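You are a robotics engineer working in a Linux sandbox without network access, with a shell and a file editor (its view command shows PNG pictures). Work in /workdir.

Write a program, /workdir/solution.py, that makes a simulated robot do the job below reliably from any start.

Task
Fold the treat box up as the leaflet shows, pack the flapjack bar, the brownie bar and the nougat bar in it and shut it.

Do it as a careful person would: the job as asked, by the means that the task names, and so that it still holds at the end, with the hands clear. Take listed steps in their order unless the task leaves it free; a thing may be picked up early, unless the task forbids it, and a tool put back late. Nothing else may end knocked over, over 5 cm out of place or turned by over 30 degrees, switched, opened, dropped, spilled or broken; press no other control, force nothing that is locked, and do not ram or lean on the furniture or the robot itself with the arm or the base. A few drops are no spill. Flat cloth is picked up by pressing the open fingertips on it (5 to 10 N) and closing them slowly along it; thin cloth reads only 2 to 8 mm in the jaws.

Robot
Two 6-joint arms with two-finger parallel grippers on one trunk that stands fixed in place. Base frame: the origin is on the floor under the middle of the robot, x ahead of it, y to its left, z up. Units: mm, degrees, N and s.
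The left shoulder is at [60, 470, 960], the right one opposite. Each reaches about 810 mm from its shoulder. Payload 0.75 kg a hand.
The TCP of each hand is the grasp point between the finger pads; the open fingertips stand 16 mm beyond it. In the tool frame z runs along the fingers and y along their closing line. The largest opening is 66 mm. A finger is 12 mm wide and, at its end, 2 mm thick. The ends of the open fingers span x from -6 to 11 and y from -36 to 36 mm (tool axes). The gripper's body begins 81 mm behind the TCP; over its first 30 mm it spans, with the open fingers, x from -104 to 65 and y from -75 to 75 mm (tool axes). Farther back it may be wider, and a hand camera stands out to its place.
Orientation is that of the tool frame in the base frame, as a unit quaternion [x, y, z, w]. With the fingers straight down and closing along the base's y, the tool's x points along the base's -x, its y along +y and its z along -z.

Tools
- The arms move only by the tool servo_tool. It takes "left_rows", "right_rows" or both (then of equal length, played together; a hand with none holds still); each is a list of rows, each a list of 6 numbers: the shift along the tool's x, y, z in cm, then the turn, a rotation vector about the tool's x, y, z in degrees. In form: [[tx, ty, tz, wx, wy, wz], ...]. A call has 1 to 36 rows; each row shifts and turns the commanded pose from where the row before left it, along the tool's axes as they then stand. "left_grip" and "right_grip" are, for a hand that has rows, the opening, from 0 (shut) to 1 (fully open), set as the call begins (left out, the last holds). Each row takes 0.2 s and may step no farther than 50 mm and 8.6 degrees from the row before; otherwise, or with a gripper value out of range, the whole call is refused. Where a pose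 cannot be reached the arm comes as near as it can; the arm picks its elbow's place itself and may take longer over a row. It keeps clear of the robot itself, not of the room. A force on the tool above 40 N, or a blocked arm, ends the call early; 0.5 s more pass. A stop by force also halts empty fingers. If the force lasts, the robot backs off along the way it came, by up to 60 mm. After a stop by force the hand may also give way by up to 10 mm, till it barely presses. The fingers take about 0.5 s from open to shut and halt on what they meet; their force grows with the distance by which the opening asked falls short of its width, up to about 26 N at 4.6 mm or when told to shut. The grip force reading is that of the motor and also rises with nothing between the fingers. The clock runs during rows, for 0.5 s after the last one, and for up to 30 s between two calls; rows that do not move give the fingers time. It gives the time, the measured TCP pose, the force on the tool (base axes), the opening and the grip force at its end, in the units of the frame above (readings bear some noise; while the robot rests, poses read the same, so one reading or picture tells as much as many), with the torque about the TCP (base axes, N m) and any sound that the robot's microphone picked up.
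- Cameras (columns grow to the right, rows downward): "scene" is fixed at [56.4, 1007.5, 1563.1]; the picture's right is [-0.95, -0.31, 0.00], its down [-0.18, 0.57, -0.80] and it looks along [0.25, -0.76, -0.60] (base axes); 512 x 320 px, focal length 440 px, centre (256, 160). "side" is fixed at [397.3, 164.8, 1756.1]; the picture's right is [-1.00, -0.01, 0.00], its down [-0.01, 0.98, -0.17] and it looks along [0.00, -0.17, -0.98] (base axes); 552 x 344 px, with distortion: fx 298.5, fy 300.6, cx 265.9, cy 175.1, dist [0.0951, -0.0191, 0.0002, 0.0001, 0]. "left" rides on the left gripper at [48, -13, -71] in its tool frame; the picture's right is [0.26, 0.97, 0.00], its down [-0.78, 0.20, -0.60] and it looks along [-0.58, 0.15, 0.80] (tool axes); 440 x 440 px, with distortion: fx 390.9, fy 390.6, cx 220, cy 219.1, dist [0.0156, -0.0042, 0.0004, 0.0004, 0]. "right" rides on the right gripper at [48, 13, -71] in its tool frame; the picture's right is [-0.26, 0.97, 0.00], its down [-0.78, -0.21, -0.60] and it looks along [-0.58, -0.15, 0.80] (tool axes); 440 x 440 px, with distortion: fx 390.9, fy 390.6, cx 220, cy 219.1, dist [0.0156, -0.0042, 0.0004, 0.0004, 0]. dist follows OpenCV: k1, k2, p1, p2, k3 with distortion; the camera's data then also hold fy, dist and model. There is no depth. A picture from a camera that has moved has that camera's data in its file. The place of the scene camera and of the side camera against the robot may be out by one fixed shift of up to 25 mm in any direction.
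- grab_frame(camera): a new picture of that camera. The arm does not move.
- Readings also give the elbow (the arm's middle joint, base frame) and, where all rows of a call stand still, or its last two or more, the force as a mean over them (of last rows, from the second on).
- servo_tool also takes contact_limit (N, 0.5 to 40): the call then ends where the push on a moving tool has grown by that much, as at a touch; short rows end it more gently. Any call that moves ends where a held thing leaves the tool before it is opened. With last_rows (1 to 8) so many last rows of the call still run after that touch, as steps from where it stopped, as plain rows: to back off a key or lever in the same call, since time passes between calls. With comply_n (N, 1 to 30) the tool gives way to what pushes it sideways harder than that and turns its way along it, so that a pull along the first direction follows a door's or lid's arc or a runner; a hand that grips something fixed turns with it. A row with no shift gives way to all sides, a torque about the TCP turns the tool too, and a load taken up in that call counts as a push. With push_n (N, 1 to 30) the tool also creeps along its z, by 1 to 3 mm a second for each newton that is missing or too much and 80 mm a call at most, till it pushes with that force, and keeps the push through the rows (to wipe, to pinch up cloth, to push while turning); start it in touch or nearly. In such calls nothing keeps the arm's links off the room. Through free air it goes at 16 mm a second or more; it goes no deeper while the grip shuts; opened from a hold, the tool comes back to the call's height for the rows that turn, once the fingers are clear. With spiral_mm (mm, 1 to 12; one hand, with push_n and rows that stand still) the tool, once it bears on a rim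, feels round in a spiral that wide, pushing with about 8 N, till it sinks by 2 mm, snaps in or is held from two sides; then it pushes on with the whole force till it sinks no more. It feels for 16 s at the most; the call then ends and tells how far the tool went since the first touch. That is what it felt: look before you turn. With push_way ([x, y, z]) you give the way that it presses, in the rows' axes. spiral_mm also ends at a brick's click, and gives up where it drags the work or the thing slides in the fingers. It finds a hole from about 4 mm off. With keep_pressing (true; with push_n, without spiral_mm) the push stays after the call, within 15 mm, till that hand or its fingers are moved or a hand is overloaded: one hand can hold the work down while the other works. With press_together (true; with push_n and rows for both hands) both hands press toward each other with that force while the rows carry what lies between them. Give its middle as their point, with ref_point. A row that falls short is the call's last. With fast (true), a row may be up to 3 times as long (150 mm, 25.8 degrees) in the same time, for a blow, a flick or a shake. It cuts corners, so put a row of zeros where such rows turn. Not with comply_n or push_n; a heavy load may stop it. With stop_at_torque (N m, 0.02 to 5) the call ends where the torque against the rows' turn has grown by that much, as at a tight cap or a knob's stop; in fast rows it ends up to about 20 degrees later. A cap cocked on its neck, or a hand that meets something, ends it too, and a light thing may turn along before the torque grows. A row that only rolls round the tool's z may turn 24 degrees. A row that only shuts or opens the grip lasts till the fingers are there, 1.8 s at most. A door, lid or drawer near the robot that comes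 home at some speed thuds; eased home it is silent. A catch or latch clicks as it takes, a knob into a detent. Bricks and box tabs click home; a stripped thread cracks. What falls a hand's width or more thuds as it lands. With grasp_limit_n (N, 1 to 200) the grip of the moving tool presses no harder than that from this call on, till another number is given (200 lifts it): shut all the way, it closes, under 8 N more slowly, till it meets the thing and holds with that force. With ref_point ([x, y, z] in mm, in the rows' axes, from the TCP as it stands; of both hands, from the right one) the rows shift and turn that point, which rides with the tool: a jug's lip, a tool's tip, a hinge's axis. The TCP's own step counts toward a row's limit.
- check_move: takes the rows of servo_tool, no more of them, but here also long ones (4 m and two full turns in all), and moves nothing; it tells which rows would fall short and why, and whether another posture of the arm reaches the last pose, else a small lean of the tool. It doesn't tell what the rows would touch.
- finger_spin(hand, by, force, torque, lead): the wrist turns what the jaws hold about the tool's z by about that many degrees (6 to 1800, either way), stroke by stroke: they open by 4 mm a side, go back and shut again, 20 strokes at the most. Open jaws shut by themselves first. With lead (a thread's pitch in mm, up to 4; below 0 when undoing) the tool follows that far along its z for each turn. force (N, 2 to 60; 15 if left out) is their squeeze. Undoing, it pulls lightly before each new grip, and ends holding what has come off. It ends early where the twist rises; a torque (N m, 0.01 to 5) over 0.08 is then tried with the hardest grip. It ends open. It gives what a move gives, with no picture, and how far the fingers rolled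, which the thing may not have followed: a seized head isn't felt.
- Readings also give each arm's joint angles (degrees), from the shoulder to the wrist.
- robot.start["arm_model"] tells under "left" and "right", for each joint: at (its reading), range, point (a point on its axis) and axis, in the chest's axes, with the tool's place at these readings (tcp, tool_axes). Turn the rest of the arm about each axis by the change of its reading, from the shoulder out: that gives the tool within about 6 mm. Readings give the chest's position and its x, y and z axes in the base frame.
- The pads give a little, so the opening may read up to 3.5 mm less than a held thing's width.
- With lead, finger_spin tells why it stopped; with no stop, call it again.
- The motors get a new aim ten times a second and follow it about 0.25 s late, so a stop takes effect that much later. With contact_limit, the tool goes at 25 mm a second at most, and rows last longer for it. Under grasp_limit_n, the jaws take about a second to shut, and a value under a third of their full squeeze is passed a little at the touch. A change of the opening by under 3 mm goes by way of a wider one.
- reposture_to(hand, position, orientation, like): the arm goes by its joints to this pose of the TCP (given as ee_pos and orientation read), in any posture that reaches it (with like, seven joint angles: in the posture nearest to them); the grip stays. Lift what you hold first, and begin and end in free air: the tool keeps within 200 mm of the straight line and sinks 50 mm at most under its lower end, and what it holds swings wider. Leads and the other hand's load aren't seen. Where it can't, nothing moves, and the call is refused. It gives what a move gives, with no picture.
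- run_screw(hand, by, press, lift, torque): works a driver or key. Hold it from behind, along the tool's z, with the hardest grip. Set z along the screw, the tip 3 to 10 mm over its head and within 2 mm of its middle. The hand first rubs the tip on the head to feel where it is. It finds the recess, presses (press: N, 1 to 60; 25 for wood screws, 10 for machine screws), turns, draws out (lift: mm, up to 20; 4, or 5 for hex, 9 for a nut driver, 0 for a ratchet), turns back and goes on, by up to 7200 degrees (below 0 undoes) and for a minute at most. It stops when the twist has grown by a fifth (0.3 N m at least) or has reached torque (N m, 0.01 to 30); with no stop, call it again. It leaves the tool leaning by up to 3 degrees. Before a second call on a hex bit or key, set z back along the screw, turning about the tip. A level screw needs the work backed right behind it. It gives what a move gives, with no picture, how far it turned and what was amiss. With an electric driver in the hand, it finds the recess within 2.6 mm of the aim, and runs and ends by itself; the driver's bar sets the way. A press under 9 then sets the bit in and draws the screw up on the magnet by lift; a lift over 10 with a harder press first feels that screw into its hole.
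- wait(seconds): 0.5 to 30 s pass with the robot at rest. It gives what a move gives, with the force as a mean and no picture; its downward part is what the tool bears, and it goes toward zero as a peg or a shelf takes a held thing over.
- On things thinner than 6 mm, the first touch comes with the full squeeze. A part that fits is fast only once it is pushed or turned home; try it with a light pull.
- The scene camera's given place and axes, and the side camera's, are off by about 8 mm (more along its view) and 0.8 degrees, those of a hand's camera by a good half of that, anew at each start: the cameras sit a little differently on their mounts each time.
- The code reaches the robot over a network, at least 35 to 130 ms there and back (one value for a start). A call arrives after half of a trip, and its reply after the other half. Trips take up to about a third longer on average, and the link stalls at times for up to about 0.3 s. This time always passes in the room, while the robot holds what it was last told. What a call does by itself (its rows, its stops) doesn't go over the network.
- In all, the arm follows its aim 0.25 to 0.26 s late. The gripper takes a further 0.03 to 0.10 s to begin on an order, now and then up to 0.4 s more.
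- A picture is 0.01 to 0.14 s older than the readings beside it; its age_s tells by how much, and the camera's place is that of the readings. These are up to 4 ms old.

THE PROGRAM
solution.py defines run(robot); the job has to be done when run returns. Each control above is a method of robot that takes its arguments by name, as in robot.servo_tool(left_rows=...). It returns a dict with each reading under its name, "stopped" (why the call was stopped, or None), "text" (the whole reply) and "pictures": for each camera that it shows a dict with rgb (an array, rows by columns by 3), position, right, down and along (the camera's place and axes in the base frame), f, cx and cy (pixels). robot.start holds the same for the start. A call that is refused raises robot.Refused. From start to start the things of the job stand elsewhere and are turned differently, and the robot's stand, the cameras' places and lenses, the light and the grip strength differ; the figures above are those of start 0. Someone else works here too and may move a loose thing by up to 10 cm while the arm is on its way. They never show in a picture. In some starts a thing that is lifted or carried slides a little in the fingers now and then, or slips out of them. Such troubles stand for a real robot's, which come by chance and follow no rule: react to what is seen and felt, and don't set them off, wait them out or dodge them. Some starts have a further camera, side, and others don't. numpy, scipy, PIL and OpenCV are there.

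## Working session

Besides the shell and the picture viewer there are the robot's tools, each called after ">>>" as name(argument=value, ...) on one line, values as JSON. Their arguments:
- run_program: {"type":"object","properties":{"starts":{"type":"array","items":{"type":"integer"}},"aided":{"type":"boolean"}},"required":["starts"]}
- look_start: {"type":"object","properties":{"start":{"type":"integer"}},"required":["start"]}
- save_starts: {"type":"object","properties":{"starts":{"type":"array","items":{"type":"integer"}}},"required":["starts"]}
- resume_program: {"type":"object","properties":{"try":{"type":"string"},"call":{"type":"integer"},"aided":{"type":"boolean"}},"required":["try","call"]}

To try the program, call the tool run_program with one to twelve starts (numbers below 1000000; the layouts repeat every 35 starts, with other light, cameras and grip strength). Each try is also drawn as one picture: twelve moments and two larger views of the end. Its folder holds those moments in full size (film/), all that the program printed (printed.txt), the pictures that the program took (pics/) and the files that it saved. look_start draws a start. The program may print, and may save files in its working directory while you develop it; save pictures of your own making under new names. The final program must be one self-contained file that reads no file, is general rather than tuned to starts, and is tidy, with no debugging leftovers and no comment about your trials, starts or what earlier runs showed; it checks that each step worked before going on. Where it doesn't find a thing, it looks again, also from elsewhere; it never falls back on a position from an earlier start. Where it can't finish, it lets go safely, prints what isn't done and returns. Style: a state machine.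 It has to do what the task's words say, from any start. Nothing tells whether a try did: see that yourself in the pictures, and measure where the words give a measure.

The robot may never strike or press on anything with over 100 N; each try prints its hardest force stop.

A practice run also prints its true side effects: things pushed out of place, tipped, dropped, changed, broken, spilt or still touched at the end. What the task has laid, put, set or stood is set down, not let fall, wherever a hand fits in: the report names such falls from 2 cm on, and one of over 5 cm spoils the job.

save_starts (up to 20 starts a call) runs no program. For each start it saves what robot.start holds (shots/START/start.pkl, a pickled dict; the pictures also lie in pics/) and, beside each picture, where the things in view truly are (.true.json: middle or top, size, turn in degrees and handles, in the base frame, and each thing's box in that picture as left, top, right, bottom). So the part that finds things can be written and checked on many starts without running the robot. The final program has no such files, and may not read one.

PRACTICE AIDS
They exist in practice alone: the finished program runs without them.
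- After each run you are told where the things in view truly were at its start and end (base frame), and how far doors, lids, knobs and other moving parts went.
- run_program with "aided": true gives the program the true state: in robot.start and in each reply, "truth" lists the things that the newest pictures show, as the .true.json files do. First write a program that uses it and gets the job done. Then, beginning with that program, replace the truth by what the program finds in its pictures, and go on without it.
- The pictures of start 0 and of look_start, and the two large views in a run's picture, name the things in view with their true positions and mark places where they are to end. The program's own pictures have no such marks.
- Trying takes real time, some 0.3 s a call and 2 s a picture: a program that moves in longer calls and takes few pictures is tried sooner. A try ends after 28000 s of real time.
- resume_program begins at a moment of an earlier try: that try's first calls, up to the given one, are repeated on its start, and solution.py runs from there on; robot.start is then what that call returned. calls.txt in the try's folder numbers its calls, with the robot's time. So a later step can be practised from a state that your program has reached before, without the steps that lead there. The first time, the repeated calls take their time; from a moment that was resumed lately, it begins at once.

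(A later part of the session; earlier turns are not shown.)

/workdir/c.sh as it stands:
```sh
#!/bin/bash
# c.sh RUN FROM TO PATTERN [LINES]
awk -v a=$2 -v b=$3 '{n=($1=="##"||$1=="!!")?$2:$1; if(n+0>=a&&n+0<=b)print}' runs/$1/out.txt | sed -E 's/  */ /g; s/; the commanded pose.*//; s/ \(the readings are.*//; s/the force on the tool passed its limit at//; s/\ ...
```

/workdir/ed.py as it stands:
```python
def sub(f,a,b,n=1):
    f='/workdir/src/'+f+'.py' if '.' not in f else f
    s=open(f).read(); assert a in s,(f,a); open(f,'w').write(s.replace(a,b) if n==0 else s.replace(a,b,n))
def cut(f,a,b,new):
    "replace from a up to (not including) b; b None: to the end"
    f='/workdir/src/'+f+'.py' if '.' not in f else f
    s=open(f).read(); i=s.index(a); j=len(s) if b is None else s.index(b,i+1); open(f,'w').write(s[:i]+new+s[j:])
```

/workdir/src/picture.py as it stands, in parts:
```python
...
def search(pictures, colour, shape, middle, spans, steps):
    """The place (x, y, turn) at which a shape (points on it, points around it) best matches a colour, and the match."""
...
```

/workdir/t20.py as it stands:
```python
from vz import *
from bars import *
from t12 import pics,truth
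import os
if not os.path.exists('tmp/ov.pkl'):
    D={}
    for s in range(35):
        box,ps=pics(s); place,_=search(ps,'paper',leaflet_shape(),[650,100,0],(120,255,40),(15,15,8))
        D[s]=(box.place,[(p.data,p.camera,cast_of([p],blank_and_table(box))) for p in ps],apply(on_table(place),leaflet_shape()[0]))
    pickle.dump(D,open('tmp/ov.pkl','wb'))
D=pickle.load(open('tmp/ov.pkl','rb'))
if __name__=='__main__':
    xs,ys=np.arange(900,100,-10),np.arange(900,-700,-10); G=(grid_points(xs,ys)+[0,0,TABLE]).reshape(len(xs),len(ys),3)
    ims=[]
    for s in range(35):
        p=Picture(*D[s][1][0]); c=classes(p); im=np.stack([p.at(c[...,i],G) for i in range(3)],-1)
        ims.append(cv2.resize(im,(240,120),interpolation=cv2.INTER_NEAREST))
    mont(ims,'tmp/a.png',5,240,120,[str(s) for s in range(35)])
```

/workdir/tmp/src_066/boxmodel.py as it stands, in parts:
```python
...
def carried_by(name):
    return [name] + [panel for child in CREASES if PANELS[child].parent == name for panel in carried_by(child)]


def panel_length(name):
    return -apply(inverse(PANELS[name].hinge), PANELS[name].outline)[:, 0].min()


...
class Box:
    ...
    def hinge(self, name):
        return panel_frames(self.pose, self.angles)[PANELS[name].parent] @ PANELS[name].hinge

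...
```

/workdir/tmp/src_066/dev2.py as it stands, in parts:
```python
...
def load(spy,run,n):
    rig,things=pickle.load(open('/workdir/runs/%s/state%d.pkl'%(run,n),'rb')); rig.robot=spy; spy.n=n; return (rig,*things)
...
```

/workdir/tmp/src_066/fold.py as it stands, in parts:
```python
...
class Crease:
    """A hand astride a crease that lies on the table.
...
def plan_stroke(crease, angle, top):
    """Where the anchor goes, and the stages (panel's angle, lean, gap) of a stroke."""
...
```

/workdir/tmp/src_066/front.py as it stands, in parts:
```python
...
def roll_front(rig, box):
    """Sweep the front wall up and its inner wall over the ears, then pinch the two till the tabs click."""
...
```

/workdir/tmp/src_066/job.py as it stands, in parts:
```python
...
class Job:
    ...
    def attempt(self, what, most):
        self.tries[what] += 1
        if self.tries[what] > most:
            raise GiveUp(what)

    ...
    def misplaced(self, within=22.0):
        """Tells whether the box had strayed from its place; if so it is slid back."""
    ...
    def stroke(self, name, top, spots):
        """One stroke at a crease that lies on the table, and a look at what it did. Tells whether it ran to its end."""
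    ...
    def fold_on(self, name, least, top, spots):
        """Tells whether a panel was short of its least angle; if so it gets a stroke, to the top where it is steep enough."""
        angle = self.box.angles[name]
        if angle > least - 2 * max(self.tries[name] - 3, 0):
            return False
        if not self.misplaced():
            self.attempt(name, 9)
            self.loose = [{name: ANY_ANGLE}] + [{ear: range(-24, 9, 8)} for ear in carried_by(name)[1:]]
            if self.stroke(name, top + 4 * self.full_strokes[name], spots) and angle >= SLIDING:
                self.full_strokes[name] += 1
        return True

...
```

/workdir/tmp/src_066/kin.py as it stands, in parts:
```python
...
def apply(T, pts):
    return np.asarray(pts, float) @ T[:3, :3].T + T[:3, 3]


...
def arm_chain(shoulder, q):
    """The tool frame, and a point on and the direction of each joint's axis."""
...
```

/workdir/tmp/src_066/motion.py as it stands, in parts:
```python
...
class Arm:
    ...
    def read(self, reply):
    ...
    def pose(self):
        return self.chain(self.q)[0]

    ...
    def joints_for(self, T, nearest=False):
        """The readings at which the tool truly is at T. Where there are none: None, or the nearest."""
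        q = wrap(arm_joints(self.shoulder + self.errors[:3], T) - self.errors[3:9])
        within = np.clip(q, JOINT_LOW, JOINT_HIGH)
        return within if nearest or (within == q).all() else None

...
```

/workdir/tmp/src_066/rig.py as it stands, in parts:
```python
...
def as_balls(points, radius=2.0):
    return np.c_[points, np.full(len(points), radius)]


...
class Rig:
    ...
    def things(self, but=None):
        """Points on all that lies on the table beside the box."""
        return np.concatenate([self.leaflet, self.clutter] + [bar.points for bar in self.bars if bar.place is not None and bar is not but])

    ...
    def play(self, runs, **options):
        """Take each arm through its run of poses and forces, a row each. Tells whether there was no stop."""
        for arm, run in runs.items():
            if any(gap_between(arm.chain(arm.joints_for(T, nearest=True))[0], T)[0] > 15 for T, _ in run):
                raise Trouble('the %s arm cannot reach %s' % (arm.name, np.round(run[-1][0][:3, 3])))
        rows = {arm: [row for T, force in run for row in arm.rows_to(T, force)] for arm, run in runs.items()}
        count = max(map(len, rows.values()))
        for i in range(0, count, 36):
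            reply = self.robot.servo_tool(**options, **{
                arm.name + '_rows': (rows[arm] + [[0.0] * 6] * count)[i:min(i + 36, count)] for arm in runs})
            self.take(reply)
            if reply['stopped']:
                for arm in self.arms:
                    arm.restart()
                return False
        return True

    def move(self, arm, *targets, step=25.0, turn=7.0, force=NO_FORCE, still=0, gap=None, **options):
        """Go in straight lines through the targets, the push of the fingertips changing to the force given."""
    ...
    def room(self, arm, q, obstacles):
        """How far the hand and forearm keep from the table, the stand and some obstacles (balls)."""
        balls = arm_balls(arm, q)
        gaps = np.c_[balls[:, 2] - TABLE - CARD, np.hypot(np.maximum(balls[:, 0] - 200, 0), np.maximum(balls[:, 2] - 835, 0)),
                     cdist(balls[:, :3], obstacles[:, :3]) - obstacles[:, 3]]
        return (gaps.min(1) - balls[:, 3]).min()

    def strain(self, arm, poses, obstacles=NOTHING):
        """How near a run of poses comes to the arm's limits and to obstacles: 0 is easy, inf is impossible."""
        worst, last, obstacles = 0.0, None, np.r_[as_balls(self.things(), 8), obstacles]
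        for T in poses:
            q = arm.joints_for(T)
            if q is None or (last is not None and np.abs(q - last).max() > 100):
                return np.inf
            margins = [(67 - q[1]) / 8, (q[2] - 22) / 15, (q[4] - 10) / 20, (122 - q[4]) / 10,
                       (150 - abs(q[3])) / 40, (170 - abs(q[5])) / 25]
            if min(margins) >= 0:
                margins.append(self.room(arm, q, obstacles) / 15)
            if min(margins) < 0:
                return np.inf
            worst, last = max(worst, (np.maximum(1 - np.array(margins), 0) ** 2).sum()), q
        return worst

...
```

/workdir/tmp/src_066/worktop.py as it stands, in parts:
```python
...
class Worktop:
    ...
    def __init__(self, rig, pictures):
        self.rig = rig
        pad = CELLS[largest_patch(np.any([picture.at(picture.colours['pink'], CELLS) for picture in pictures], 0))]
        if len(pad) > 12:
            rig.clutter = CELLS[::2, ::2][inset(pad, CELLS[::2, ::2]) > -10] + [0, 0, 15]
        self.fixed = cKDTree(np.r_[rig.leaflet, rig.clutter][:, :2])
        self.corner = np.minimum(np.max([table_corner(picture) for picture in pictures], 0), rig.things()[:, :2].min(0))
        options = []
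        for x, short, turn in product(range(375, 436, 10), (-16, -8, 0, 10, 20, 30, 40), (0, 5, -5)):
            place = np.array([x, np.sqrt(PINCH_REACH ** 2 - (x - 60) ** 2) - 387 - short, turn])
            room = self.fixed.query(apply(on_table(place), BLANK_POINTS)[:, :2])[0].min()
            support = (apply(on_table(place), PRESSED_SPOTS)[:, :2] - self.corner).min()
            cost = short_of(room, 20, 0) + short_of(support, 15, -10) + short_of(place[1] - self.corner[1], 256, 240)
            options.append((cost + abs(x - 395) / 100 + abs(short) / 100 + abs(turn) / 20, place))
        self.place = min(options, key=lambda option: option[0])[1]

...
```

>>> run_program(starts=[23,26,8], aided=true)

```text
start 23: the program ran to its end; ended at 3 s after 56 calls; force stops 0; side effects: none; picture: runs/067_start23/film.png
truly, at the start (base frame, mm): treat box middle [376.0, -62.0, 742.0], turned 12.0 degrees; flapjack bar middle [305.0, -243.0, 753.0], turned 55.0 degrees; treat box inside top [376.0, -60.0, 743.0], turned 12.0 degrees; brownie bar middle [461.0, -236.0, 753.0], turned 105.0 degrees; nougat bar middle [628.0, -263.0, 749.0], turned -112.0 degrees; treat box left back ear middle [236.0, 22.0, 741.0], turned to 0.0 degrees (shut 90.0, open 0.0); treat box back wall middle [354.0, 47.0, 741.0], turned to 0.0 degrees (shut 90.0, open 0.0); treat box left side middle [258.0, -86.0, 742.0], turned to 0.0 degrees (shut 90.0, open 0.0); treat box left lid wing middle [223.0, 131.0, 741.0], turned to 0.0 degrees (shut 90.0, open 0.0); treat box lid middle [332.0, 150.0, 741.0], turned to 0.0 degrees (shut 90.0, open 0.0); treat box right back ear middle [472.0, 71.0, 741.0], turned to 0.0 degrees (shut 90.0, open 0.0); treat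 box left front ear middle [281.0, -196.0, 741.0], turned to -0.0 degrees (shut 90.0, open 0.0); treat box front wall middle [399.0, -170.0, 742.0], turned to -0.0 degrees (shut 90.0, open 0.0); treat box inner wall middle [410.0, -223.0, 741.0], turned to 0.0 degrees (shut 90.0, open 0.0); treat box right side middle [494.0, -37.0, 742.0], turned to -0.0 degrees (shut 90.0, open 0.0); treat box wall top middle [404.0, -197.0, 742.0], turned to -0.0 degrees (shut 90.0, open 0.0)
truly, at the end (base frame, mm): treat box middle [376.0, -62.0, 742.0], turned 12.0 degrees; flapjack bar middle [305.0, -243.0, 753.0], turned 55.0 degrees; treat box inside top [376.0, -60.0, 743.0], turned 12.0 degrees; brownie bar middle [461.0, -236.0, 753.0], turned 105.0 degrees; nougat bar middle [628.0, -263.0, 749.0], turned -112.0 degrees; treat box left back ear middle [236.0, 22.0, 741.0], turned to 0.0 degrees (shut 90.0, open 0.0); treat box back wall middle [354.0, 47.0, 741.0], turned to 0.0 degrees (shut 90.0, open 0.0); treat box left side middle [258.0, -86.0, 742.0], turned to 0.0 degrees (shut 90.0, open 0.0); treat box left lid wing middle [223.0, 131.0, 741.0], turned to 0.0 degrees (shut 90.0, open 0.0); treat box lid middle [332.0, 150.0, 741.0], turned to 0.0 degrees (shut 90.0, open 0.0); treat box right back ear middle [472.0, 71.0, 741.0], turned to 0.0 degrees (shut 90.0, open 0.0); treat box left front ear middle [281.0, -196.0, 741.0], turned to -0.0 degrees (shut 90.0, open 0.0); treat box front wall middle [399.0, -170.0, 742.0], turned to -0.0 degrees (shut 90.0, open 0.0); treat box right side middle [494.0, -37.0, 742.0], turned to -0.0 degrees (shut 90.0, open 0.0); treat box inner wall middle [410.0, -223.0, 741.0], turned to 0.0 degrees (shut 90.0, open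 0.0); treat box wall top middle [404.0, -197.0, 742.0], turned to -0.0 degrees (shut 90.0, open 0.0)
truly, parts that move: treat box left back ear turns from 90 (shut) to 0 (open) degrees: 0 at the start, 0 to 0 on the way, 0 at the end; treat box back wall turns from 90 (shut) to 0 (open) degrees: 0 at the start, 0 to 0 on the way, 0 at the end; treat box left side turns from 90 (shut) to 0 (open) degrees: 0 at the start, 0 to 0 on the way, 0 at the end; treat box left lid wing turns from 90 (shut) to 0 (open) degrees: 0 at the start, 0 to 0 on the way, 0 at the end; treat box lid turns from 90 (shut) to 0 (open) degrees: 0 at the start, 0 to 0 on the way, 0 at the end; treat box right back ear turns from 90 (shut) to 0 (open) degrees: 0 at the start, 0 to 0 on the way, 0 at the end; treat box left front ear turns from 90 (shut) to 0 (open) degrees: -0 at the start, -0 to -0 on the way, -0 at the end; treat box front wall turns from 90 (shut) to 0 (open) degrees: -0 at the start, -0 to -0 on the way, -0 at the end

start 26: the program ran to its end; ended at 5 s after 56 calls; force stops 0; side effects: none; picture: runs/067_start26/film.png
truly, at the start (base frame, mm): treat box middle [389.0, 29.0, 741.0], turned 23.0 degrees; flapjack bar middle [499.0, -266.0, 750.0], turned 180.0 degrees; treat box inside top [389.0, 31.0, 743.0], turned 23.0 degrees; brownie bar middle [655.0, -262.0, 750.0], turned -20.0 degrees; nougat bar middle [520.0, -172.0, 749.0], turned -168.0 degrees; treat box left back ear middle [235.0, 84.0, 741.0], turned to 0.0 degrees (shut 90.0, open 0.0); treat box left side middle [278.0, -18.0, 741.0], turned to 0.0 degrees (shut 90.0, open 0.0); treat box left front ear middle [322.0, -121.0, 741.0], turned to -0.0 degrees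 (shut 90.0, open 0.0); treat box back wall middle [346.0, 131.0, 741.0], turned to -0.0 degrees (shut 90.0, open 0.0); treat box inner wall middle [453.0, -123.0, 741.0], turned to -0.0 degrees (shut 90.0, open 0.0); treat box wall top middle [443.0, -98.0, 741.0], turned to -0.0 degrees (shut 90.0, open 0.0); treat box front wall middle [432.0, -73.0, 741.0], turned to -0.0 degrees (shut 90.0, open 0.0); treat box left lid wing middle [202.0, 188.0, 741.0], turned to 0.0 degrees (shut 90.0, open 0.0); treat box lid middle [305.0, 229.0, 741.0], turned to -0.0 degrees (shut 90.0, open 0.0); treat box right back ear middle [457.0, 178.0, 741.0], turned to 0.0 degrees (shut 90.0, open 0.0); treat box right side middle [500.0, 76.0, 741.0], turned to 0.0 degrees (shut 90.0, open 0.0)
truly, at the end (base frame, mm): treat box middle [389.0, 29.0, 741.0], turned 23.0 degrees; flapjack bar middle [499.0, -266.0, 750.0], turned 180.0 degrees; treat box inside top [389.0, 31.0, 743.0], turned 23.0 degrees; brownie bar middle [655.0, -262.0, 750.0], turned -20.0 degrees; nougat bar middle [520.0, -172.0, 749.0], turned -168.0 degrees; treat box left back ear middle [235.0, 84.0, 741.0], turned to 0.0 degrees (shut 90.0, open 0.0); treat box left side middle [278.0, -18.0, 741.0], turned to 0.0 degrees (shut 90.0, open 0.0); treat box left front ear middle [322.0, -121.0, 741.0], turned to -0.0 degrees (shut 90.0, open 0.0); treat box back wall middle [346.0, 131.0, 741.0], turned to -0.0 degrees (shut 90.0, open 0.0); treat box inner wall middle [453.0, -123.0, 741.0], turned to -0.0 degrees (shut 90.0, open 0.0); treat box wall top middle [443.0, -98.0, 741.0], turned to -0.0 degrees (shut 90.0, open 0.0); treat box front wall middle [432.0, -73.0, 741.0], turned to -0.0 degrees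 (shut 90.0, open 0.0); treat box left lid wing middle [202.0, 188.0, 741.0], turned to 0.0 degrees (shut 90.0, open 0.0); treat box lid middle [305.0, 229.0, 741.0], turned to -0.0 degrees (shut 90.0, open 0.0); treat box right back ear middle [457.0, 178.0, 741.0], turned to 0.0 degrees (shut 90.0, open 0.0); treat box right side middle [500.0, 76.0, 741.0], turned to 0.0 degrees (shut 90.0, open 0.0)
truly, parts that move: treat box left back ear turns from 90 (shut) to 0 (open) degrees: 0 at the start, 0 to 0 on the way, 0 at the end; treat box left side turns from 90 (shut) to 0 (open) degrees: 0 at the start, 0 to 0 on the way, 0 at the end; treat box left front ear turns from 90 (shut) to 0 (open) degrees: -0 at the start, -0 to -0 on the way, -0 at the end; treat box back wall turns from 90 (shut) to 0 (open) degrees: -0 at the start, -0 to -0 on the way, -0 at the end; treat box inner wall turns from 90 (shut) to 0 (open) degrees: -0 at the start, -0 to -0 on the way, -0 at the end; treat box wall top turns from 90 (shut) to 0 (open) degrees: -0 at the start, -0 to -0 on the way, -0 at the end; treat box front wall turns from 90 (shut) to 0 (open) degrees: -0 at the start, -0 to -0 on the way, -0 at the end; treat box left lid wing turns from 90 (shut) to 0 (open) degrees: 0 at the start, 0 to 0 on the way, 0 at the end

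start 8: the program ran to its end; ended at 5 s after 56 calls; force stops 0; side effects: none; picture: runs/067_start8/film.png
truly, at the start (base frame, mm): treat box middle [439.0, 98.0, 741.0], turned 17.0 degrees; flapjack bar middle [375.0, -203.0, 750.0], turned -179.0 degrees; treat box inside top [438.0, 100.0, 743.0], turned 17.0 degrees; brownie bar middle [504.0, -168.0, 750.0], turned -103.0 degrees; nougat bar middle [622.0, -170.0, 749.0], turned 91.0 degrees; treat box left side middle [323.0, 63.0, 741.0], turned to 0.0 degrees (shut 90.0, open 0.0); treat box left back ear middle [292.0, 169.0, 741.0], turned to 0.0 degrees (shut 90.0, open 0.0); treat box inner wall middle [487.0, -60.0, 741.0], turned to -0.0 degrees (shut 90.0, open 0.0); treat box left front ear middle [356.0, -44.0, 741.0], turned to -0.0 degrees (shut 90.0, open 0.0); treat box back wall middle [407.0, 204.0, 741.0], turned to -0.0 degrees (shut 90.0, open 0.0); treat box wall top middle [479.0, -34.0, 741.0], turned to -0.0 degrees (shut 90.0, open 0.0); treat box front wall middle [471.0, -8.0, 741.0], turned to -0.0 degrees (shut 90.0, open 0.0); treat box left lid wing middle [269.0, 276.0, 741.0], turned to 0.0 degrees (shut 90.0, open 0.0); treat box lid middle [376.0, 305.0, 741.0], turned to -0.0 degrees (shut 90.0, open 0.0); treat box right back ear middle [522.0, 239.0, 741.0], turned to 0.0 degrees (shut 90.0, open 0.0); treat box right side middle [554.0, 133.0, 741.0], turned to 0.0 degrees (shut 90.0, open 0.0)
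truly, at the end (base frame, mm): treat box middle [439.0, 98.0, 741.0], turned 17.0 degrees; flapjack bar middle [375.0, -203.0, 750.0], turned -179.0 degrees; treat box inside top [438.0, 100.0, 743.0], turned 17.0 degrees; brownie bar middle [504.0, -168.0, 750.0], turned -103.0 degrees; nougat bar middle [622.0, -170.0, 749.0], turned 91.0 degrees; treat box left side middle [323.0, 63.0, 741.0], turned to 0.0 degrees (shut 90.0, open 0.0); treat box left back ear middle [292.0, 169.0, 741.0], turned to 0.0 degrees (shut 90.0, open 0.0); treat box inner wall middle [487.0, -60.0, 741.0], turned to -0.0 degrees (shut 90.0, open 0.0); treat box left front ear middle [356.0, -44.0, 741.0], turned to -0.0 degrees (shut 90.0, open 0.0); treat box back wall middle [407.0, 204.0, 741.0], turned to -0.0 degrees (shut 90.0, open 0.0); treat box wall top middle [479.0, -34.0, 741.0], turned to -0.0 degrees (shut 90.0, open 0.0); treat box front wall middle [471.0, -8.0, 741.0], turned to -0.0 degrees (shut 90.0, open 0.0); treat box left lid wing middle [269.0, 276.0, 741.0], turned to 0.0 degrees (shut 90.0, open 0.0); treat box lid middle [376.0, 305.0, 741.0], turned to -0.0 degrees (shut 90.0, open 0.0); treat box right back ear middle [522.0, 239.0, 741.0], turned to 0.0 degrees (shut 90.0, open 0.0); treat box right side middle [554.0, 133.0, 741.0], turned to 0.0 degrees (shut 90.0, open 0.0)
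truly, parts that move: treat box left side turns from 90 (shut) to 0 (open) degrees: 0 at the start, 0 to 0 on the way, 0 at the end; treat box left back ear turns from 90 (shut) to 0 (open) degrees: 0 at the start, 0 to 0 on the way, 0 at the end; treat box inner wall turns from 90 (shut) to 0 (open) degrees: -0 at the start, -0 to -0 on the way, -0 at the end; treat box left front ear turns from 90 (shut) to 0 (open) degrees: -0 at the start, -0 to -0 on the way, -0 at the end; treat box back wall turns from 90 (shut) to 0 (open) degrees: -0 at the start, -0 to -0 on the way, -0 at the end; treat box wall top turns from 90 (shut) to 0 (open) degrees: -0 at the start, -0 to -0 on the way, -0 at the end; treat box front wall turns from 90 (shut) to 0 (open) degrees: -0 at the start, -0 to -0 on the way, -0 at the end; treat box left lid wing turns from 90 (shut) to 0 (open) degrees: 0 at the start, 0 to 0 on the way, 0 at the end
```

```bash
cd /workdir && cut -c1-260 runs/067_*/out.txt; grep -c "robot's body" runs/06[56]_*/out.txt | grep -v ":0"
```

```text
70 1 0 [(230, '58.0'), (245, '15.0'), (255, '0'), (265, '0'), (275, '0'), (285, '0'), (295, '0')]
130 1 0 [(230, '59.0'), (245, '17.0'), (255, '0'), (265, '0'), (275, '0'), (285, '0'), (295, '0')]
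260 1 0 [(230, '61.0'), (245, '20.0'), (255, '0'), (265, '0'), (275, '0'), (285, '0'), (295, '0')]
260 -1 0 [(230, '61.0'), (245, '22.0'), (255, '0'), (265, '0'), (275, '0'), (285, '0'), (295, '0')]
260 1 15 [(230, '66.0'), (245, '26.0'), (255, '0'), (265, '0'), (275, '0'), (285, '0'), (295, '0')]
260 1 -15 [(230, '67.0'), (245, '26.0'), (255, '0'), (265, '0'), (275, '0'), (285, '0'), (295, '0')]
70 1 15 [(230, '62.0'), (245, '22.0'), (255, '0'), (265, '0'), (275, '0'), (285, '0'), (295, '0')]
70 1 -15 [(230, '63.0'), (245, '22.0'), (255, '0'), (265, '0'), (275, '0'), (285, '0'), (295, '0')]
70 1 0 [(230, '56.0'), (245, '15.0'), (255, '0'), (265, '0'), (275, '0'), (285, '0'), (295, '0')]
130 1 0 [(230, '58.0'), (245, '17.0'), (255, '0'), (265, '0'), (275, '0'), (285, '0'), (295, '0')]
260 1 0 [(230, '61.0'), (245, '20.0'), (255, '0'), (265, '0'), (275, '0'), (285, '0'), (295, '0')]
260 -1 0 [(230, '61.0'), (245, '20.0'), (255, '0'), (265, '0'), (275, '0'), (285, '0'), (295, '0')]
260 1 15 [(230, '66.0'), (245, '26.0'), (255, '0'), (265, '0'), (275, '0'), (285, '0'), (295, '0')]
260 1 -15 [(230, '67.0'), (245, '26.0'), (255, '0'), (265, '0'), (275, '0'), (285, '0'), (295, '0')]
70 1 15 [(230, '61.0'), (245, '22.0'), (255, '0'), (265, '0'), (275, '0'), (285, '0'), (295, '0')]
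70 1 -15 [(230, '62.0'), (245, '20.0'), (255, '0'), (265, '0'), (275, '0'), (285, '0'), (295, '0')]
70 1 0 [(230, '55.0'), (245, '16.0'), (255, '0'), (265, '0'), (275, '0'), (285, '0'), (295, '0')]
130 1 0 [(230, '55.0'), (245, '17.0'), (255, '0'), (265, '0'), (275, '0'), (285, '0'), (295, '0')]
260 1 0 [(230, '58.0'), (245, '20.0'), (255, '0'), (265, '0'), (275, '0'), (285, '0'), (295, '0')]
260 -1 0 [(230, '58.0'), (245, '20.0'), (255, '0'), (265, '0'), (275, '0'), (285, '0'), (295, '0')]
260 1 15 [(230, '62.0'), (245, '26.0'), (255, '0'), (265, '0'), (275, '0'), (285, '0'), (295, '0')]
260 1 -15 [(230, '65.0'), (245, '25.0'), (255, '0'), (265, '0'), (275, '0'), (285, '0'), (295, '0')]
70 1 15 [(230, '58.0'), (245, '22.0'), (255, '0'), (265, '0'), (275, '0'), (285, '0'), (295, '0')]
70 1 -15 [(230, '61.0'), (245, '19.0'), (255, '0'), (265, '0'), (275, '0'), (285, '0'), (295, '0')]
runs/065_start13/out.txt:1
runs/065_start15/out.txt:6
runs/065_start17/out.txt:6
runs/065_start18/out.txt:3
runs/065_start3/out.txt:5
runs/065_start7/out.txt:7
runs/066_start22/out.txt:3
runs/066_start23/out.txt:6
runs/066_start25/out.txt:5
runs/066_start26/out.txt:5
runs/066_start28/out.txt:5
runs/066_start29/out.txt:1
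runs/066_start3/out.txt:5
runs/066_start7/out.txt:8
```

```bash
cd /workdir && ./go.sh "" && cat > t38.py <<'E'
import sys,pickle,re,glob; sys.path.insert(0,'src')
from job import *
R=[];N={}
for d in sorted(glob.glob('runs/06[56]_start*')):
    for blk in open(d+'/out.txt').read().split('## '):
        m=re.search(r'(\d+) == (left side|left lid wing) left (-?\d+) (-?1) \((.*?)\)',blk)
        if not m or ' shut ' not in blk: continue
        j=pickle.load(open(d+'/job%s.pkl'%m[1],'rb')); arm=j.rig.left
        c=Crease(arm,j.box.hinge(m[2]),panel_length(m[2]),int(m[3]),int(m[4]),eval(m[5]))
        a,st=plan_stroke(c,max(j.box.angles[m[2]],0),150); T=c.pose(a,st[0][1],66)
        x=apply(arm_chain(arm.shoulder,arm.joints_for(T))[0],[0,0,-100])[0]
        if m[2]=='left side' and st[0][1]<0: N[d[9:]]=int(j.box.place[0]-x)
        R.append((round(x),max([0]+[float(v) for v in re.findall(r"body; short by ([\d.]+)",blk)])))
print(sorted(R)[:30]); print(N)
E
python3 t38.py; python3 - <<'E'
import sys,pickle; sys.path.insert(0,'/workdir/src')
from job import *
import front,ears
np.set_printoptions(suppress=True,linewidth=200,precision=1)
j=pickle.load(open('/workdir/runs/066_start31/job458.pkl','rb')); print(j.box.place,j.worktop.place,j.rig.right.errors,j.rig.left.errors)
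def fake(rig,box,worker,ways,*a,**k):
    for c,p in ways[:7]:
        print(c,[(n,np.int32(worker.joints_for(T,True)).tolist(),int(rig.room(worker,worker.joints_for(T,True),as_balls(rig.things(),8)))) for n,T in enumerate(p) if rig.strain(worker,[T])==np.inf and n%3==0],rig.strain(worker,p[::3]))
    sys.exit()
front.choose_pair=fake
roll_front(j.rig,j.box)
E
```

```text
[(245, 6.0), (246, 0), (248, 0), (248, 6.0), (248, 6.0), (248, 6.0), (248, 6.0), (249, 7.0), (251, 4.0), (252, 5.0), (252, 5.0), (253, 0), (253, 0), (253, 0), (253, 0), (254, 0), (255, 0), (256, 0), (256, 0), (256, 0), (256, 0), (257, 0), (257, 0), (257, 0), (259, 0), (259, 0), (261, 0), (262, 0), (262, 0), (264, 0)]
{'start1': 118, 'start13': 121, 'start15': 123, 'start16': 125, 'start17': 120, 'start18': 123, 'start19': 124, 'start3': 128, 'start6': 124, 'start7': 120, 'start8': 119, 'start9': 124, 'start20': 117, 'start22': 121, 'start23': 126, 'start24': 117, 'start25': 126, 'start26': 123, 'start28': 125, 'start29': 121, 'start31': 118}
[391.4  79.5  -0.7] [395.   74.2   0. ] [ 0.3  2.3  1.   0.4  0.1  0.3 -1.3  0.8 -2.8 -1.6 -2.4  1.2  0.7 -0.1  0. ] [-0.4 -1.4  0.3 -0.5 -0.3  0.5  2.1  0.7 -1.8 -0.2 -3.2  0.6 -0.3 -0.1 -0.1]
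0.0 [(24, [55, 68, 30, -3, 86, 59], 91)] inf
0.16000000000000003 [(24, [52, 70, 15, 4, 101, 57], 130)] inf
0.16000000000000003 [] inf
0.5184 [(24, [50, 70, 15, 10, 106, 57], 123)] inf
0.5184 [(12, [48, 32, 107, 36, 6, 23], 57), (18, [52, 37, 98, 86, 6, -19], 73)] inf
1.0816000000000001 [(21, [44, 70, 27, 30, 88, 41], 64), (24, [48, 70, 15, 16, 110, 56], 118)] inf
1.0816000000000001 [(9, [46, 31, 121, 171, 17, -110], 26), (12, [52, 31, 110, -104, 4, 167], 56), (15, [51, 32, 113, 175, 11, -113], 48), (18, [55, 37, 101, -150, 5, -140], 69)] inf
```

```bash
cd /workdir && cat > e7.py <<'E'
from ed import *
sub('rig',"np.abs(q - last).max() > 100","np.abs(q - last).max() > 140")
sub('worktop',"range(375, 436, 10)","range(382, 443, 10)")
sub('worktop',"abs(x - 395) / 100","abs(x - 402) / 100")
cut('job',"        if not self.misplaced():\n            self.attempt(name, 9)","        return True\n\n    def locate",'''        if not self.misplaced(10 if self.box.hinge(name)[0, 3] < NEAR_STAND else 22):
            self.attempt(name, 12)
            if angle < (22 if self.tries[name] > 2 else 0):
                self.box.angles[name] = 0.0
            self.loose = [{name: ANY_ANGLE}] + [{ear: range(-24, 9, 8)} for ear in carried_by(name)[1:]]
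            if self.stroke(name, top + 4 * self.full_strokes[name], spots) and angle >= SLIDING:
                self.full_strokes[name] += 1
''')
sub('job',"""so it gets a stroke, to the top where it is steep enough.\"\"\"""","""so it gets a stroke, to the top where it is steep enough.

        A low panel's angle is hard to see: one that stays low is taken as flat, which suits any low angle.
        \"\"\"""")
sub('job',"LID = {","NEAR_STAND = 290.0          # at a crease nearer than this, the robot's stand may be in the hand's way\nLID = {")
E
python3 e7.py; cat t21.py | head -40; grep -h "corner" runs/06[56]*/out.txt | cut -c1-70
```

```text
from t20 import *
from worktop import *
import types
Rig.note=lambda *a:None
ims=[]
def P(p): return np.int32(np.c_[(500-p[:,1])/4,(780-p[:,0])/4])
for s in (list(map(int,sys.argv[1:])) or range(35)):
    t0=time.time()
    box=Box(); box.place=D[s][0]; bars=the_bars(); T=truth(s)
    rig=Rig(types.SimpleNamespace(start=pickle.load(open(f'shots/{s}/start.pkl','rb'))),box,bars); rig.leaflet=D[s][2]
    for b in bars: b.place=np.r_[T[b.name]['centre'][:2],T[b.name]['yaw']]
    w=Worktop(rig,[Picture(*D[s][1][0])]); o=[]
    im=np.zeros((150,240,3),np.uint8); cv2.fillConvexPoly(im,P(np.array([w.corner,[800,w.corner[1]],[800,600],[w.corner[0],600]])),(90,90,90))
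    for p in P(np.r_[rig.leaflet,rig.clutter]): cv2.circle(im,tuple(p.tolist()),1,(255,255,255))
    for pn in PANELS.values(): cv2.fillPoly(im,[P(apply(on_table(w.place),pn.outline))],(0,160,160))
    for pn in PANELS.values(): cv2.polylines(im,[P(apply(box.pose,pn.outline))],True,(0,255,255))
    col=dict(orange=(0,100,255),purple=(255,0,200),blue=(255,120,0))
    for b in bars: cv2.polylines(im,[cv2.convexHull(P(b.points))],True,col[b.colour])
    def stage(way):
        b,places=w.clearing_move(way)
        for i,pl in enumerate(places):
            if plan_carry(rig,b,grips_at(rig,b,pl),SLANTED): c=min(g[0] for g in grips_at(rig,b,b.place,0,SLANTED)); b.place=pl; o.append('%s#%d/%.1f/%.1f'%(b.name[0],i,w.report,c)); return 1
        o.append('NOPLACE %s %.1f'%(b.name[0],w.report))
    for k in range(4):
        way=[b for b in bars if w.room_beside_blank(b.points).min()<IN_THE_WAY]
        if not way or not stage(way): break
    for b in bars: cv2.fillConvexPoly(im,cv2.convexHull(P(b.points)),col[b.colour])
    box.place=w.place+[0,-45,0]; box.angles={k:90. for k in CREASES}; box.angles.update({'back wall':41,'lid':5,'lid flap':58}); o.append('|')
    for b in bars:
        pl=np.r_[apply(box.pose,[b.slot,8,0])[:2],box.place[2]+90]
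        e=grips_at(rig,b,pl,CARD,[(-b.slot/10,0)])
        r=plan_carry(rig,b,e,SQUARE) or (stage([b]) and plan_carry(rig,b,e,SQUARE)); g=grips_at(rig,b,b.place)
        o.append('%.1f+%.1f%s'%(min([x[0] for x in g]+[99]),min([x[0] for x in e]+[99]),'' if r else ' NOPACK')); b.place=pl; b.floor=3
    print(s,np.int32(w.corner),np.int32(w.place),*o,'%.0fs'%(time.time()-t0)); ims.append(im)
mont(ims,'tmp/a.png',2,480,300,sys.argv[1:] or [str(s) for s in range(35)])
84 corner [ 246. -364.] place [395.   64.2   0. ] [438, 97] -9 
81 corner [ 206. -314.] place [395.   74.2   0. ] [409, 116] 11 
89 corner [ 196. -314.] place [395.   74.2   0. ] [357, 87] 21 
82 corner [ 246. -364.] place [395.   64.2   0. ] [397, 82] 1 
90 corner [ 196.  -351.4] place [385.   71.3   0. ] [335, 99] 5 
88 corner [ 246. -264.] place [395.   74.2   0. ] [386, 141] 7 
81 corner [ 246. -364.] place [395.   64.2   0. ] [400, 18] -18 
86 corner [ 246. -224.] place [395.   74.2   0. ] [417, 235] 18 
81 corner [ 196.  -330.9] place [395.   64.2   0. ] [427, 19] -9 
90 corner [ 196. -264.] place [395.   74.2   0. ] [359, 174] 35 
86 corner [ 296.  -221.4] place [405.   66.7   0. ] [439, 98] 17 
80 corner [ 246.  -340.7] place [395.   64.2   0. ] [406, 39] 31 
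84 corner [ 246. -364.] place [395.   64.2   0. ] [438, 97] -9 
80 corner [ 246. -314.] place [395.   74.2   0. ] [371, 105] -5 
81 corner [ 256. -364.] place [395.   74.2   0. ] [399, 7] 28 
82 corner [ 196. -344.] place [395.   64.2   0. ] [376, -62] 12 
85 corner [ 246.  -206.9] place [395.   74.2   0. ] [486, 163] 19 
80 corner [ 246. -274.] place [395.   74.2   0. ] [484, 155] 11 
86 corner [ 256.  -303.1] place [395.   74.2   0. ] [389, 29] 23 
85 corner [ 206. -314.] place [395.   74.2   0. ] [354, 94] 33 
80 corner [ 196. -264.] place [395.   74.2   0. ] [368, 110] -3 
86 corner [ 256. -224.] place [395.   74.2   0. ] [417, 235] 18 
80 corner [ 196. -294.] place [395.   74.2   0. ] [400, 112] -12 
90 corner [ 196. -264.] place [395.   74.2   0. ] [359, 174] 35 
```

```bash
cd /workdir && python3 - <<'E'
import pickle,sys,glob,re; sys.path.insert(0,'src')
from job import *
D=pickle.load(open('tmp/bars.pkl','rb'))
for c in D:
    if np.linalg.norm((c['prior']-c['truth'])[:2])>22 and '066_start28' not in c['file']: print(c['file'],c['n'],c['kind'],c['bar'],np.int32(c['prior']),np.int32(c['truth']),np.int32(c['got']))
for d in sorted(glob.glob('runs/06[56]_*')):
    last=None
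    for l in open(d+'/out.txt'):
        m=re.search(r' \[(\d+), (-?\d+)\] (-?\d+)',l)
        if m:
            p=np.array(m.groups(),float)
            if last is not None and np.abs(p-last).max()>20 and 'dragged' not in l: print(d[5:],last,p,l[:30])
            last=p
E
./c.sh 066_start3 765 850 "BAR|!!" | cut -c1-110 | sed -n 8,22p
```

```text
runs/065_start3/pics/110_right.png 91 aim f [403 -26  13] [366 -47  12] [373 -42  12]
runs/066_start20/pics/747_right.png 702 moved n [457  22  90] [457  -2  90] [457  11  90]
runs/066_start29/pics/845_right.png 798 aim n [ 470 -178   14] [ 506 -217   15] [ 509 -216   14]
065_start1 [403.  20.   1.] [403.  -4.   0.] 623 released e [2.4 0.9 1.6] g
065_start18 [390.  72.   2.] [433.  64.  -1.] 166 stage 0 lean -2 gap 66 anc
066_start23 [390.  10.   2.] [394. -13.   2.] 710 released e [-0.4 -0.2  0.2
785 BAR f moved [341 23 -90] err [-0.3 -0.1 -0.2] z 753 tilt 0 [0.61, 0.76, -0.05] [393, 20] 0 
791 BAR n aim [593 -113 49] err [-0.5 0.7 0.5] z 749 tilt 0 [0.85, 1.61, 0.19] [393, 20] 0 
793 BAR n aim [592 -114 49] err [-1.3 -0.4 0.4] z 749 tilt 0 [0.66, 1.13, 0.14] [393, 20] 0 
794 BAR n aim [592 -114 49] err [-1.3 -0.4 0.4] z 749 tilt 0 [0.66, 1.13, 0.14] [393, 20] 0 
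799 BAR n gripped [592 -114 49] err [-2.3 -0.4 0.4] z 749 tilt 0 e [3.1 1.7 2.3] g 34.7/4 F [-3 -2 3] [393, 20
800 BAR n carried [592 -114 49] err [2.7 1.6 -0.6] z 776 tilt 0 e [-1.8 0.4 -3.7] g 34.7/4 F [4 2 -4] [393, 20
801 BAR n carried [592 -114 49] err [136. -137.1 -40.6] z 812 tilt 6 e [-3.6 0.2 -0.1] g 34.7/4 F [-9 -9 1] [3
804 BAR n down [460 25 89] err [-1.1 2.8 -0.4] z 755 tilt 6 e [1.4 0.6 1.5] g 34.7/4 F [-9 -9 3] [394, 20] 0 
808 BAR n moved [462 26 88] err [0.3 5.2 -1.5] z 752 tilt 0 [0.7, 0.7, 0.42] [398, 19] 0 
815 BAR f aim [345 22 -89] err [-0.9 0.3 -0.2] z 753 tilt 0 [0.71, 0.76, -0.07] [398, 19] 0 
817 BAR f unseen [344 64 -88] err [-2.3 42.6 0.2] z 753 tilt 0 [0.57, 0.45, -0.08] [398, 19] 0 
821 BAR f located [346 22 -90] err [0.3 -0.1 -1.1] z 753 tilt 0 0.52 [398, 19] 0 
821 BAR f moved [346 22 -90] err [0.3 -0.1 -1.1] z 753 tilt 0 0.52 [398, 19] 0 
829 BAR b aim [471 -174 0] err [-1.5 0.4 -0.1] z 750 tilt 0 [0.95, 1.92, -0.06] [398, 19] 0 
831 BAR b aim [471 -174 0] err [-1.6 0.4 0.1] z 750 tilt 0 [0.72, 1.32, 0.07] [398, 19] 0 
```

```bash
cd /workdir && ./c.sh 065_start18 150 200 "." 22 | cut -c1-130; sed -n '160,168p' runs/065_start18/calls.txt; grep -n "BAR" runs/065_start3/out.txt | sed -n 4p;  sed -n '86,91p' runs/065_start3/calls.txt; ./c.sh 066_start29 60 800 "BAR n" | cut -c1-100
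```

```text
 !! 153 ['left hand out of reach, approached as far as the arm can: row 3 (row 3: joint 5 at its end (1 is at the shoulder); short
154 dragged [390, 72] 2 
 !! 157 ['left hand out of reach, approached as far as the arm can: row 1 (row 1: joint 5 at its end (1 is at the shoulder); short
157 UNEXPECTED [5.2 34.2 -94. 25.5 76.9 4. ] [-18.9 49.9 18.3 13.7 126. -94.7] e [138.4 69.1 176.4] g 66.0/0 F [-10 3 -2] [390, 72
159 UNEXPECTED [15.1 14.4 -25.1 -27.3 4.5 50.2] [-40.8 16.5 75.9 2.4 62.3 175.3] e [89.6 -31.3 14.1] g 66.0/0 F [5 -3 -1] [390, 72
162 LOOK [389 66 1] [-2.1 -1.3 0.1] 0.91
## 162 clear_table t=267 real 232
## 162 fold_sides t=267 real 232
162 == right side left -60 -1 (0, 0) [390, 72] 2 
163 UNEXPECTED [-5.4 -1.5 5.8 3.7 6.4 -10.1] [-42.2 55.6 58.5 2.6 78.8 47.6] e [-62.8 4.3 -7.5] g 65.3/0 F [4 -6 12] [390, 72] 2 
166 stage 0 lean -2 gap 66 anchor [16. 5.6 3.5] e [-2.6 -5.5 1.5] g 66.0/0 F [7 0 21] [433, 64] -1 
168 stage 0 lean -2 gap 66 anchor [16. 5.8 3.4] e [-2.6 -5.6 1.5] g 66.0/0 F [0 3 26] [433, 64] -1 
169 shut 61.6 lean -2.4 e [3.5 -4.6 1. ] g 50.8/3 F [6 0 22] [429, 64] -1 
170 top 44 33 57.4 e [0.5 -2.6 -5.2] g 44.9/0 F [15 -8 24] [424, 65] 0 
171 held e [-0.2 -2.7 -5. ] g 44.6/0 F [12 -7 26] [423, 65] 0 
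175 released e [-0.5 -5.2 -6.5] g 66.0/0 F [0 -1 -3] [418, 63] -1 
179 LOOK [417 58 0] [-1.3 -0.4 0. ] R=0/4 RF=0/-2 RB=0/0 0.96
## 179 fold_sides t=300 real 265
189 dragged [395, 77] 0 
196 LOOK [394 73 0] [-1.9 -0.4 -0. ] 0.90
## 196 fold_sides t=350 real 305
196 == right side left -60 -1 (0, 0) [395, 77] 0 
160 267.3 s servo_tool
161 267.3 s grab_frame
162 267.4 s grab_frame
163 273.1 s servo_tool
164 274.0 s servo_tool
165 275.0 s servo_tool
166 276.5 s servo_tool
167 277.3 s servo_tool
168 278.0 s servo_tool
25:89 BAR f aim [403 -26  13] err [-0.8  0.7 -0.1] z 750 tilt 0 [0.86, 1.61, 0.32] [417, 235] 18 
86 137.2 s grab_frame
87 144.4 s servo_tool
88 145.2 s servo_tool
89 145.2 s grab_frame
90 146.7 s servo_tool
91 146.7 s grab_frame
75 BAR n located [464 -148 55] err [1.3 -1.5 1. ] z 749 tilt 0 0.63 [368, 110] -3 
122 BAR n aim [466 -145 53] err [3.2 1.4 -0.2] z 749 tilt 0 [0.93, 1.87, -0.14] [368, 111] -3 
124 BAR n aim [465 -145 53] err [2.7 1.6 -0. ] z 749 tilt 0 [0.77, 1.35, -0.03] [368, 111] -3 
125 BAR n aim [465 -145 53] err [2.7 1.6 -0. ] z 749 tilt 0 [0.77, 1.35, -0.03] [368, 111] -3 
130 BAR n gripped [465 -145 53] err [3.7 -0.4 -0. ] z 749 tilt 0 e [-0.3 1.3 -0.2] g 34.9/4 F [3 2 4
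131 BAR n carried [465 -145 53] err [2.7 -1.4 -0. ] z 773 tilt 0 e [0.4 2.7 -0.5] g 34.9/4 F [1 0 -5
132 BAR n carried [465 -145 53] err [-3.3 36.6 39. ] z 772 tilt 0 e [1. -1.2 -0.9] g 34.9/4 F [7 6 -
135 BAR n down [471 -180 14] err [3.8 0.4 0. ] z 752 tilt 0 e [-0.4 0.6 0.8] g 34.9/4 F [1 0 3] [368
139 BAR n moved [471 -178 14] err [3.8 2. -0.3] z 749 tilt 0 [0.92, 1.89, -0.1] [368, 111] -3 
796 BAR n aim [470 -178 14] err [2.8 1.8 -0.2] z 749 tilt 0 [0.99, 1.93, -0.09] [392, 17] 3 
798 BAR n aim [509 -216 14] err [3.5 0.9 -0.6] z 749 tilt 0 [0.71, 1.14, -0.03] [392, 17] 3 
799 BAR n aim [509 -216 14] err [-2.5 7.9 -0.6] z 749 tilt 0 [0.71, 1.14, -0.03] [392, 17] 3 
```

```bash
cd /workdir && grep -A1 "right hand): the held" runs/06[256]_*/out.txt | grep -v '!!\|^--' | awk '{print $1,$2,$3}' | tr '\n' ';'; echo; grep -h "BAR . down" runs/06[256]_*/out.txt | sed -E 's/.*err \[([^]]*)\] z ([0-9]+) tilt ([0-9]+).* g ([0-9.]+).*/\1 \2 \3 \4/' | awk '{if ($1^2+$2^2>64 || $3^2>6 || $4>759 || $5>7) print}' | tr '\n' ';'; grep -h "BAR . down" runs/06[256]_*/out.txt | wc -l
```

```text
runs/062_start10/out.txt-676 pinched e;runs/062_start10/out.txt-729 pinched e;runs/065_start17/out.txt-521 level e;runs/065_start9/out.txt-684 BAR n;runs/066_start20/out.txt-402 pinched e;runs/066_start22/out.txt-477 pinched e;runs/066_start25/out.txt-411 pinched e;runs/066_start26/out.txt-411 pinched e;runs/066_start29/out.txt-91 BAR f;
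 1.3  0.2 -0.8 753 8 41.9;-20.4   5.4  -0.5 750 0 41.0; 8.7  2.9 -0.5 756 4 35.6; 0.   0.2 -0.8 761 6 40.6; 1.8  3.  -0.5 755 8 35.1;-1.2 -2.3 -0.1 761 5 41.0;-12.3  -5.    1.1 757 1 39.9;32.8 -6.3 -0.3 749 0 1.0;-1.7 -4.   0.1 762 6 41.0;-1.1 -1.6  4.  749 0 20.1;1.7 3.9 0.3 752 9 36.5;-2.7 -1.1  0.1 761 6 40.8; 0.3  2.2 -0.2 757 14 36.1; 1.  24.  -0.2 756 6 34.6;-8.9 -0.7 -0.  753 1 42.3; 0.4  1.  -0.6 761 5 40.9;-0.4 10.8 -0.5 754 5 35.0;-1.   0.8  0.4 763 6 34.7;-3.7 19.1  0.5 757 6 41.0;-0.4 11.4 -0.5 758 6 34.3;-1.4 -1.9 -3.4 753 2 36.2;-1.  -0.1 -0.5 761 6 40.8;2.9 9.4 0.9 757 6 34.8; 0.3 16.3  0.9 756 1 41.4;95
```

```bash
cd /workdir && ./c.sh 065_start9 676 760 "BAR|!!" 22| cut -c1-115; echo; ./c.sh 066_start29 84 118 "BAR|!!" 12 | cut -c1-115; ./c.sh 066_start20 690 702 "BAR|!!" 12 | cut -c1-115
```

```text
676 BAR n aim [659 -262 -70] err [2. -0.8 -0.5] z 749 tilt 0 [0.78, 1.27, -0.05] [399, 22] 1 
677 BAR n aim [659 -262 -70] err [2. -0.8 -0.5] z 749 tilt 0 [0.78, 1.27, -0.05] [399, 22] 1 
682 BAR n gripped [659 -262 -70] err [-2. -1.8 0.5] z 750 tilt 0 e [2.5 0.9 4.1] g 36.1/5 F [-4 -1 1] [399, 22] 1 
683 BAR n carried [659 -262 -70] err [-2. -1.8 1.5] z 749 tilt 0 e [2.2 -0.1 3.8] g 34.6/0 F [5 2 -4] [399, 22] 1 
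 !! 684 ['stopped in row 2 (right hand): the held thing left the tool
684 BAR n carried [659 -262 -70] err [-2. -1.8 1.5] z 749 tilt 0 e [0. 0. 0.] g 20.1/0 F [-12 -6 2] [399, 22] 1 
684 BAR n down [660 -262 -68] err [-1.1 -1.6 4. ] z 749 tilt 0 e [0. 0. 0.] g 20.1/0 F [-12 -6 2] [399, 22] 1 
691 BAR n located [662 -262 -75] err [1. -1.4 -2.7] z 749 tilt 0 0.59 [399, 22] 1 
691 BAR n moved [662 -262 -75] err [1. -1.4 -2.7] z 749 tilt 0 0.59 [399, 22] 1 
706 BAR n aim [663 -257 -72] err [1.9 3.3 -0.1] z 749 tilt 0 [0.76, 1.24, 0.23] [399, 22] 1 
708 BAR n aim [662 -257 -72] err [1.6 3.4 -0.2] z 749 tilt 0 [0.65, 0.95, 0.17] [399, 22] 1 
709 BAR n aim [662 -257 -72] err [1.6 3.4 -0.2] z 749 tilt 0 [0.65, 0.95, 0.17] [399, 22] 1 
714 BAR n gripped [662 -257 -72] err [-2.4 1.4 -0.2] z 749 tilt 0 e [2. 1.6 2.5] g 36.5/4 F [4 0 3] [399, 22] 1 
715 BAR n carried [662 -257 -72] err [1.6 2.4 -0.2] z 767 tilt 0 e [-1.8 1.5 -2.8] g 36.5/5 F [3 0 -6] [399, 22] 1 
716 BAR n carried [662 -257 -72] err [61.7 15.1 -88.2] z 764 tilt 15 e [-0.4 -2.3 -3.2] g 36.5/5 F [8 2 -5] [399, 2
720 BAR n down [604 -264 -165] err [1.7 3.9 0.3] z 752 tilt 9 e [1.5 1.3 5. ] g 36.5/4 F [1 -1 4] [399, 22] 1 
724 BAR n moved [606 -266 -164] err [2.9 1.8 0.5] z 749 tilt 0 [0.92, 1.73, -0.05] [399, 22] 1 
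732 BAR n aim [605 -266 -164] err [2.7 1.8 0.5] z 749 tilt 0 [0.92, 1.71, 0.01] [399, 22] 1 
734 BAR n aim [606 -266 -164] err [3. 1.8 0.4] z 749 tilt 0 [0.77, 1.13, 0.07] [399, 22] 1 
735 BAR n aim [606 -266 -164] err [3. 1.8 0.4] z 749 tilt 0 [0.77, 1.13, 0.07] [399, 22] 1 
740 BAR n gripped [606 -266 -164] err [1. 0.8 0.4] z 750 tilt 0 e [3.5 0.9 2.4] g 35.0/4 F [-1 0 2] [399, 22] 1 
741 BAR n carried [606 -266 -164] err [4. 2.8 0.4] z 770 tilt 0 e [0.3 -0.4 -1. ] g 35.0/3 F [5 2 -6] [399, 22] 1 

85 BAR f aim [311 -96 1] err [1.1 -2.3 0.2] z 752 tilt 4 [0.74, 1.25, -0.11] [368, 110] -3 
86 BAR f aim [311 -96 1] err [1.1 -2.3 0.2] z 752 tilt 4 [0.74, 1.25, -0.11] [368, 110] -3 
90 BAR f gripped [311 -96 1] err [1.1 -0.3 -0.8] z 752 tilt 4 e [0.4 -1.3 -1.9] g 41.7/3 F [1 1 5] [368, 110] -3 
 !! 91 ['stopped in row 3 (right hand): the held thing left the tool
91 BAR f carried [311 -96 1] err [1.1 -0.3 0.2] z 750 tilt 0 e [0. 0. 0.] g 23.2/0 F [0 1 0] [368, 111] -3 
91 BAR f carried [311 -96 1] err [1.1 -0.3 0.2] z 750 tilt 0 e [0. 0. 0.] g 23.2/0 F [0 1 0] [368, 111] -3 
91 BAR f down [313 -94 1] err [3.2 1.4 0.4] z 750 tilt 0 e [0. 0. 0.] g 23.2/0 F [0 1 0] [368, 111] -3 
99 BAR f located [311 -97 2] err [0.9 -1.4 1.5] z 750 tilt 0 0.78 [368, 111] -3 
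99 BAR f moved [311 -97 2] err [0.9 -1.4 1.5] z 750 tilt 0 0.78 [368, 111] -3 
102 BAR f aim [312 -96 0] err [2.7 -0.5 -0.4] z 750 tilt 0 [0.9, 1.85, 0.19] [368, 111] -3 
104 BAR f aim [312 -96 0] err [2.2 -0.1 -0.7] z 750 tilt 0 [0.74, 1.09, 0.04] [368, 111] -3 
105 BAR f aim [312 -96 0] err [2.2 -0.1 -0.7] z 750 tilt 0 [0.74, 1.09, 0.04] [368, 111] -3 
692 BAR n gripped [554 -257 -1] err [18.2 -0.9 -0.2] z 749 tilt 0 e [2.1 -0.7 -0.4] g 34.6/4 F [-4 -3 2] [396, 17] 
693 BAR n carried [554 -257 -1] err [19.2 0.1 -0.2] z 780 tilt 0 e [1.7 -1.5 -1.6] g 34.6/4 F [1 2 -6] [396, 17] 1 
694 BAR n carried [554 -257 -1] err [98.2 -259.5 87.8] z 813 tilt 6 e [-0.7 0.6 -1.4] g 34.6/4 F [-11 -13 0] [396, 
698 BAR n down [457 22 90] err [1. 24. -0.2] z 756 tilt 6 e [-0.3 -3.2 0.3] g 34.6/4 F [-3 -4 2] [396, 17] 1 
702 BAR n moved [457 11 90] err [0.4 13.6 0.1] z 752 tilt 0 [0.77, 0.97, 0.54] [396, 17] 1 
```

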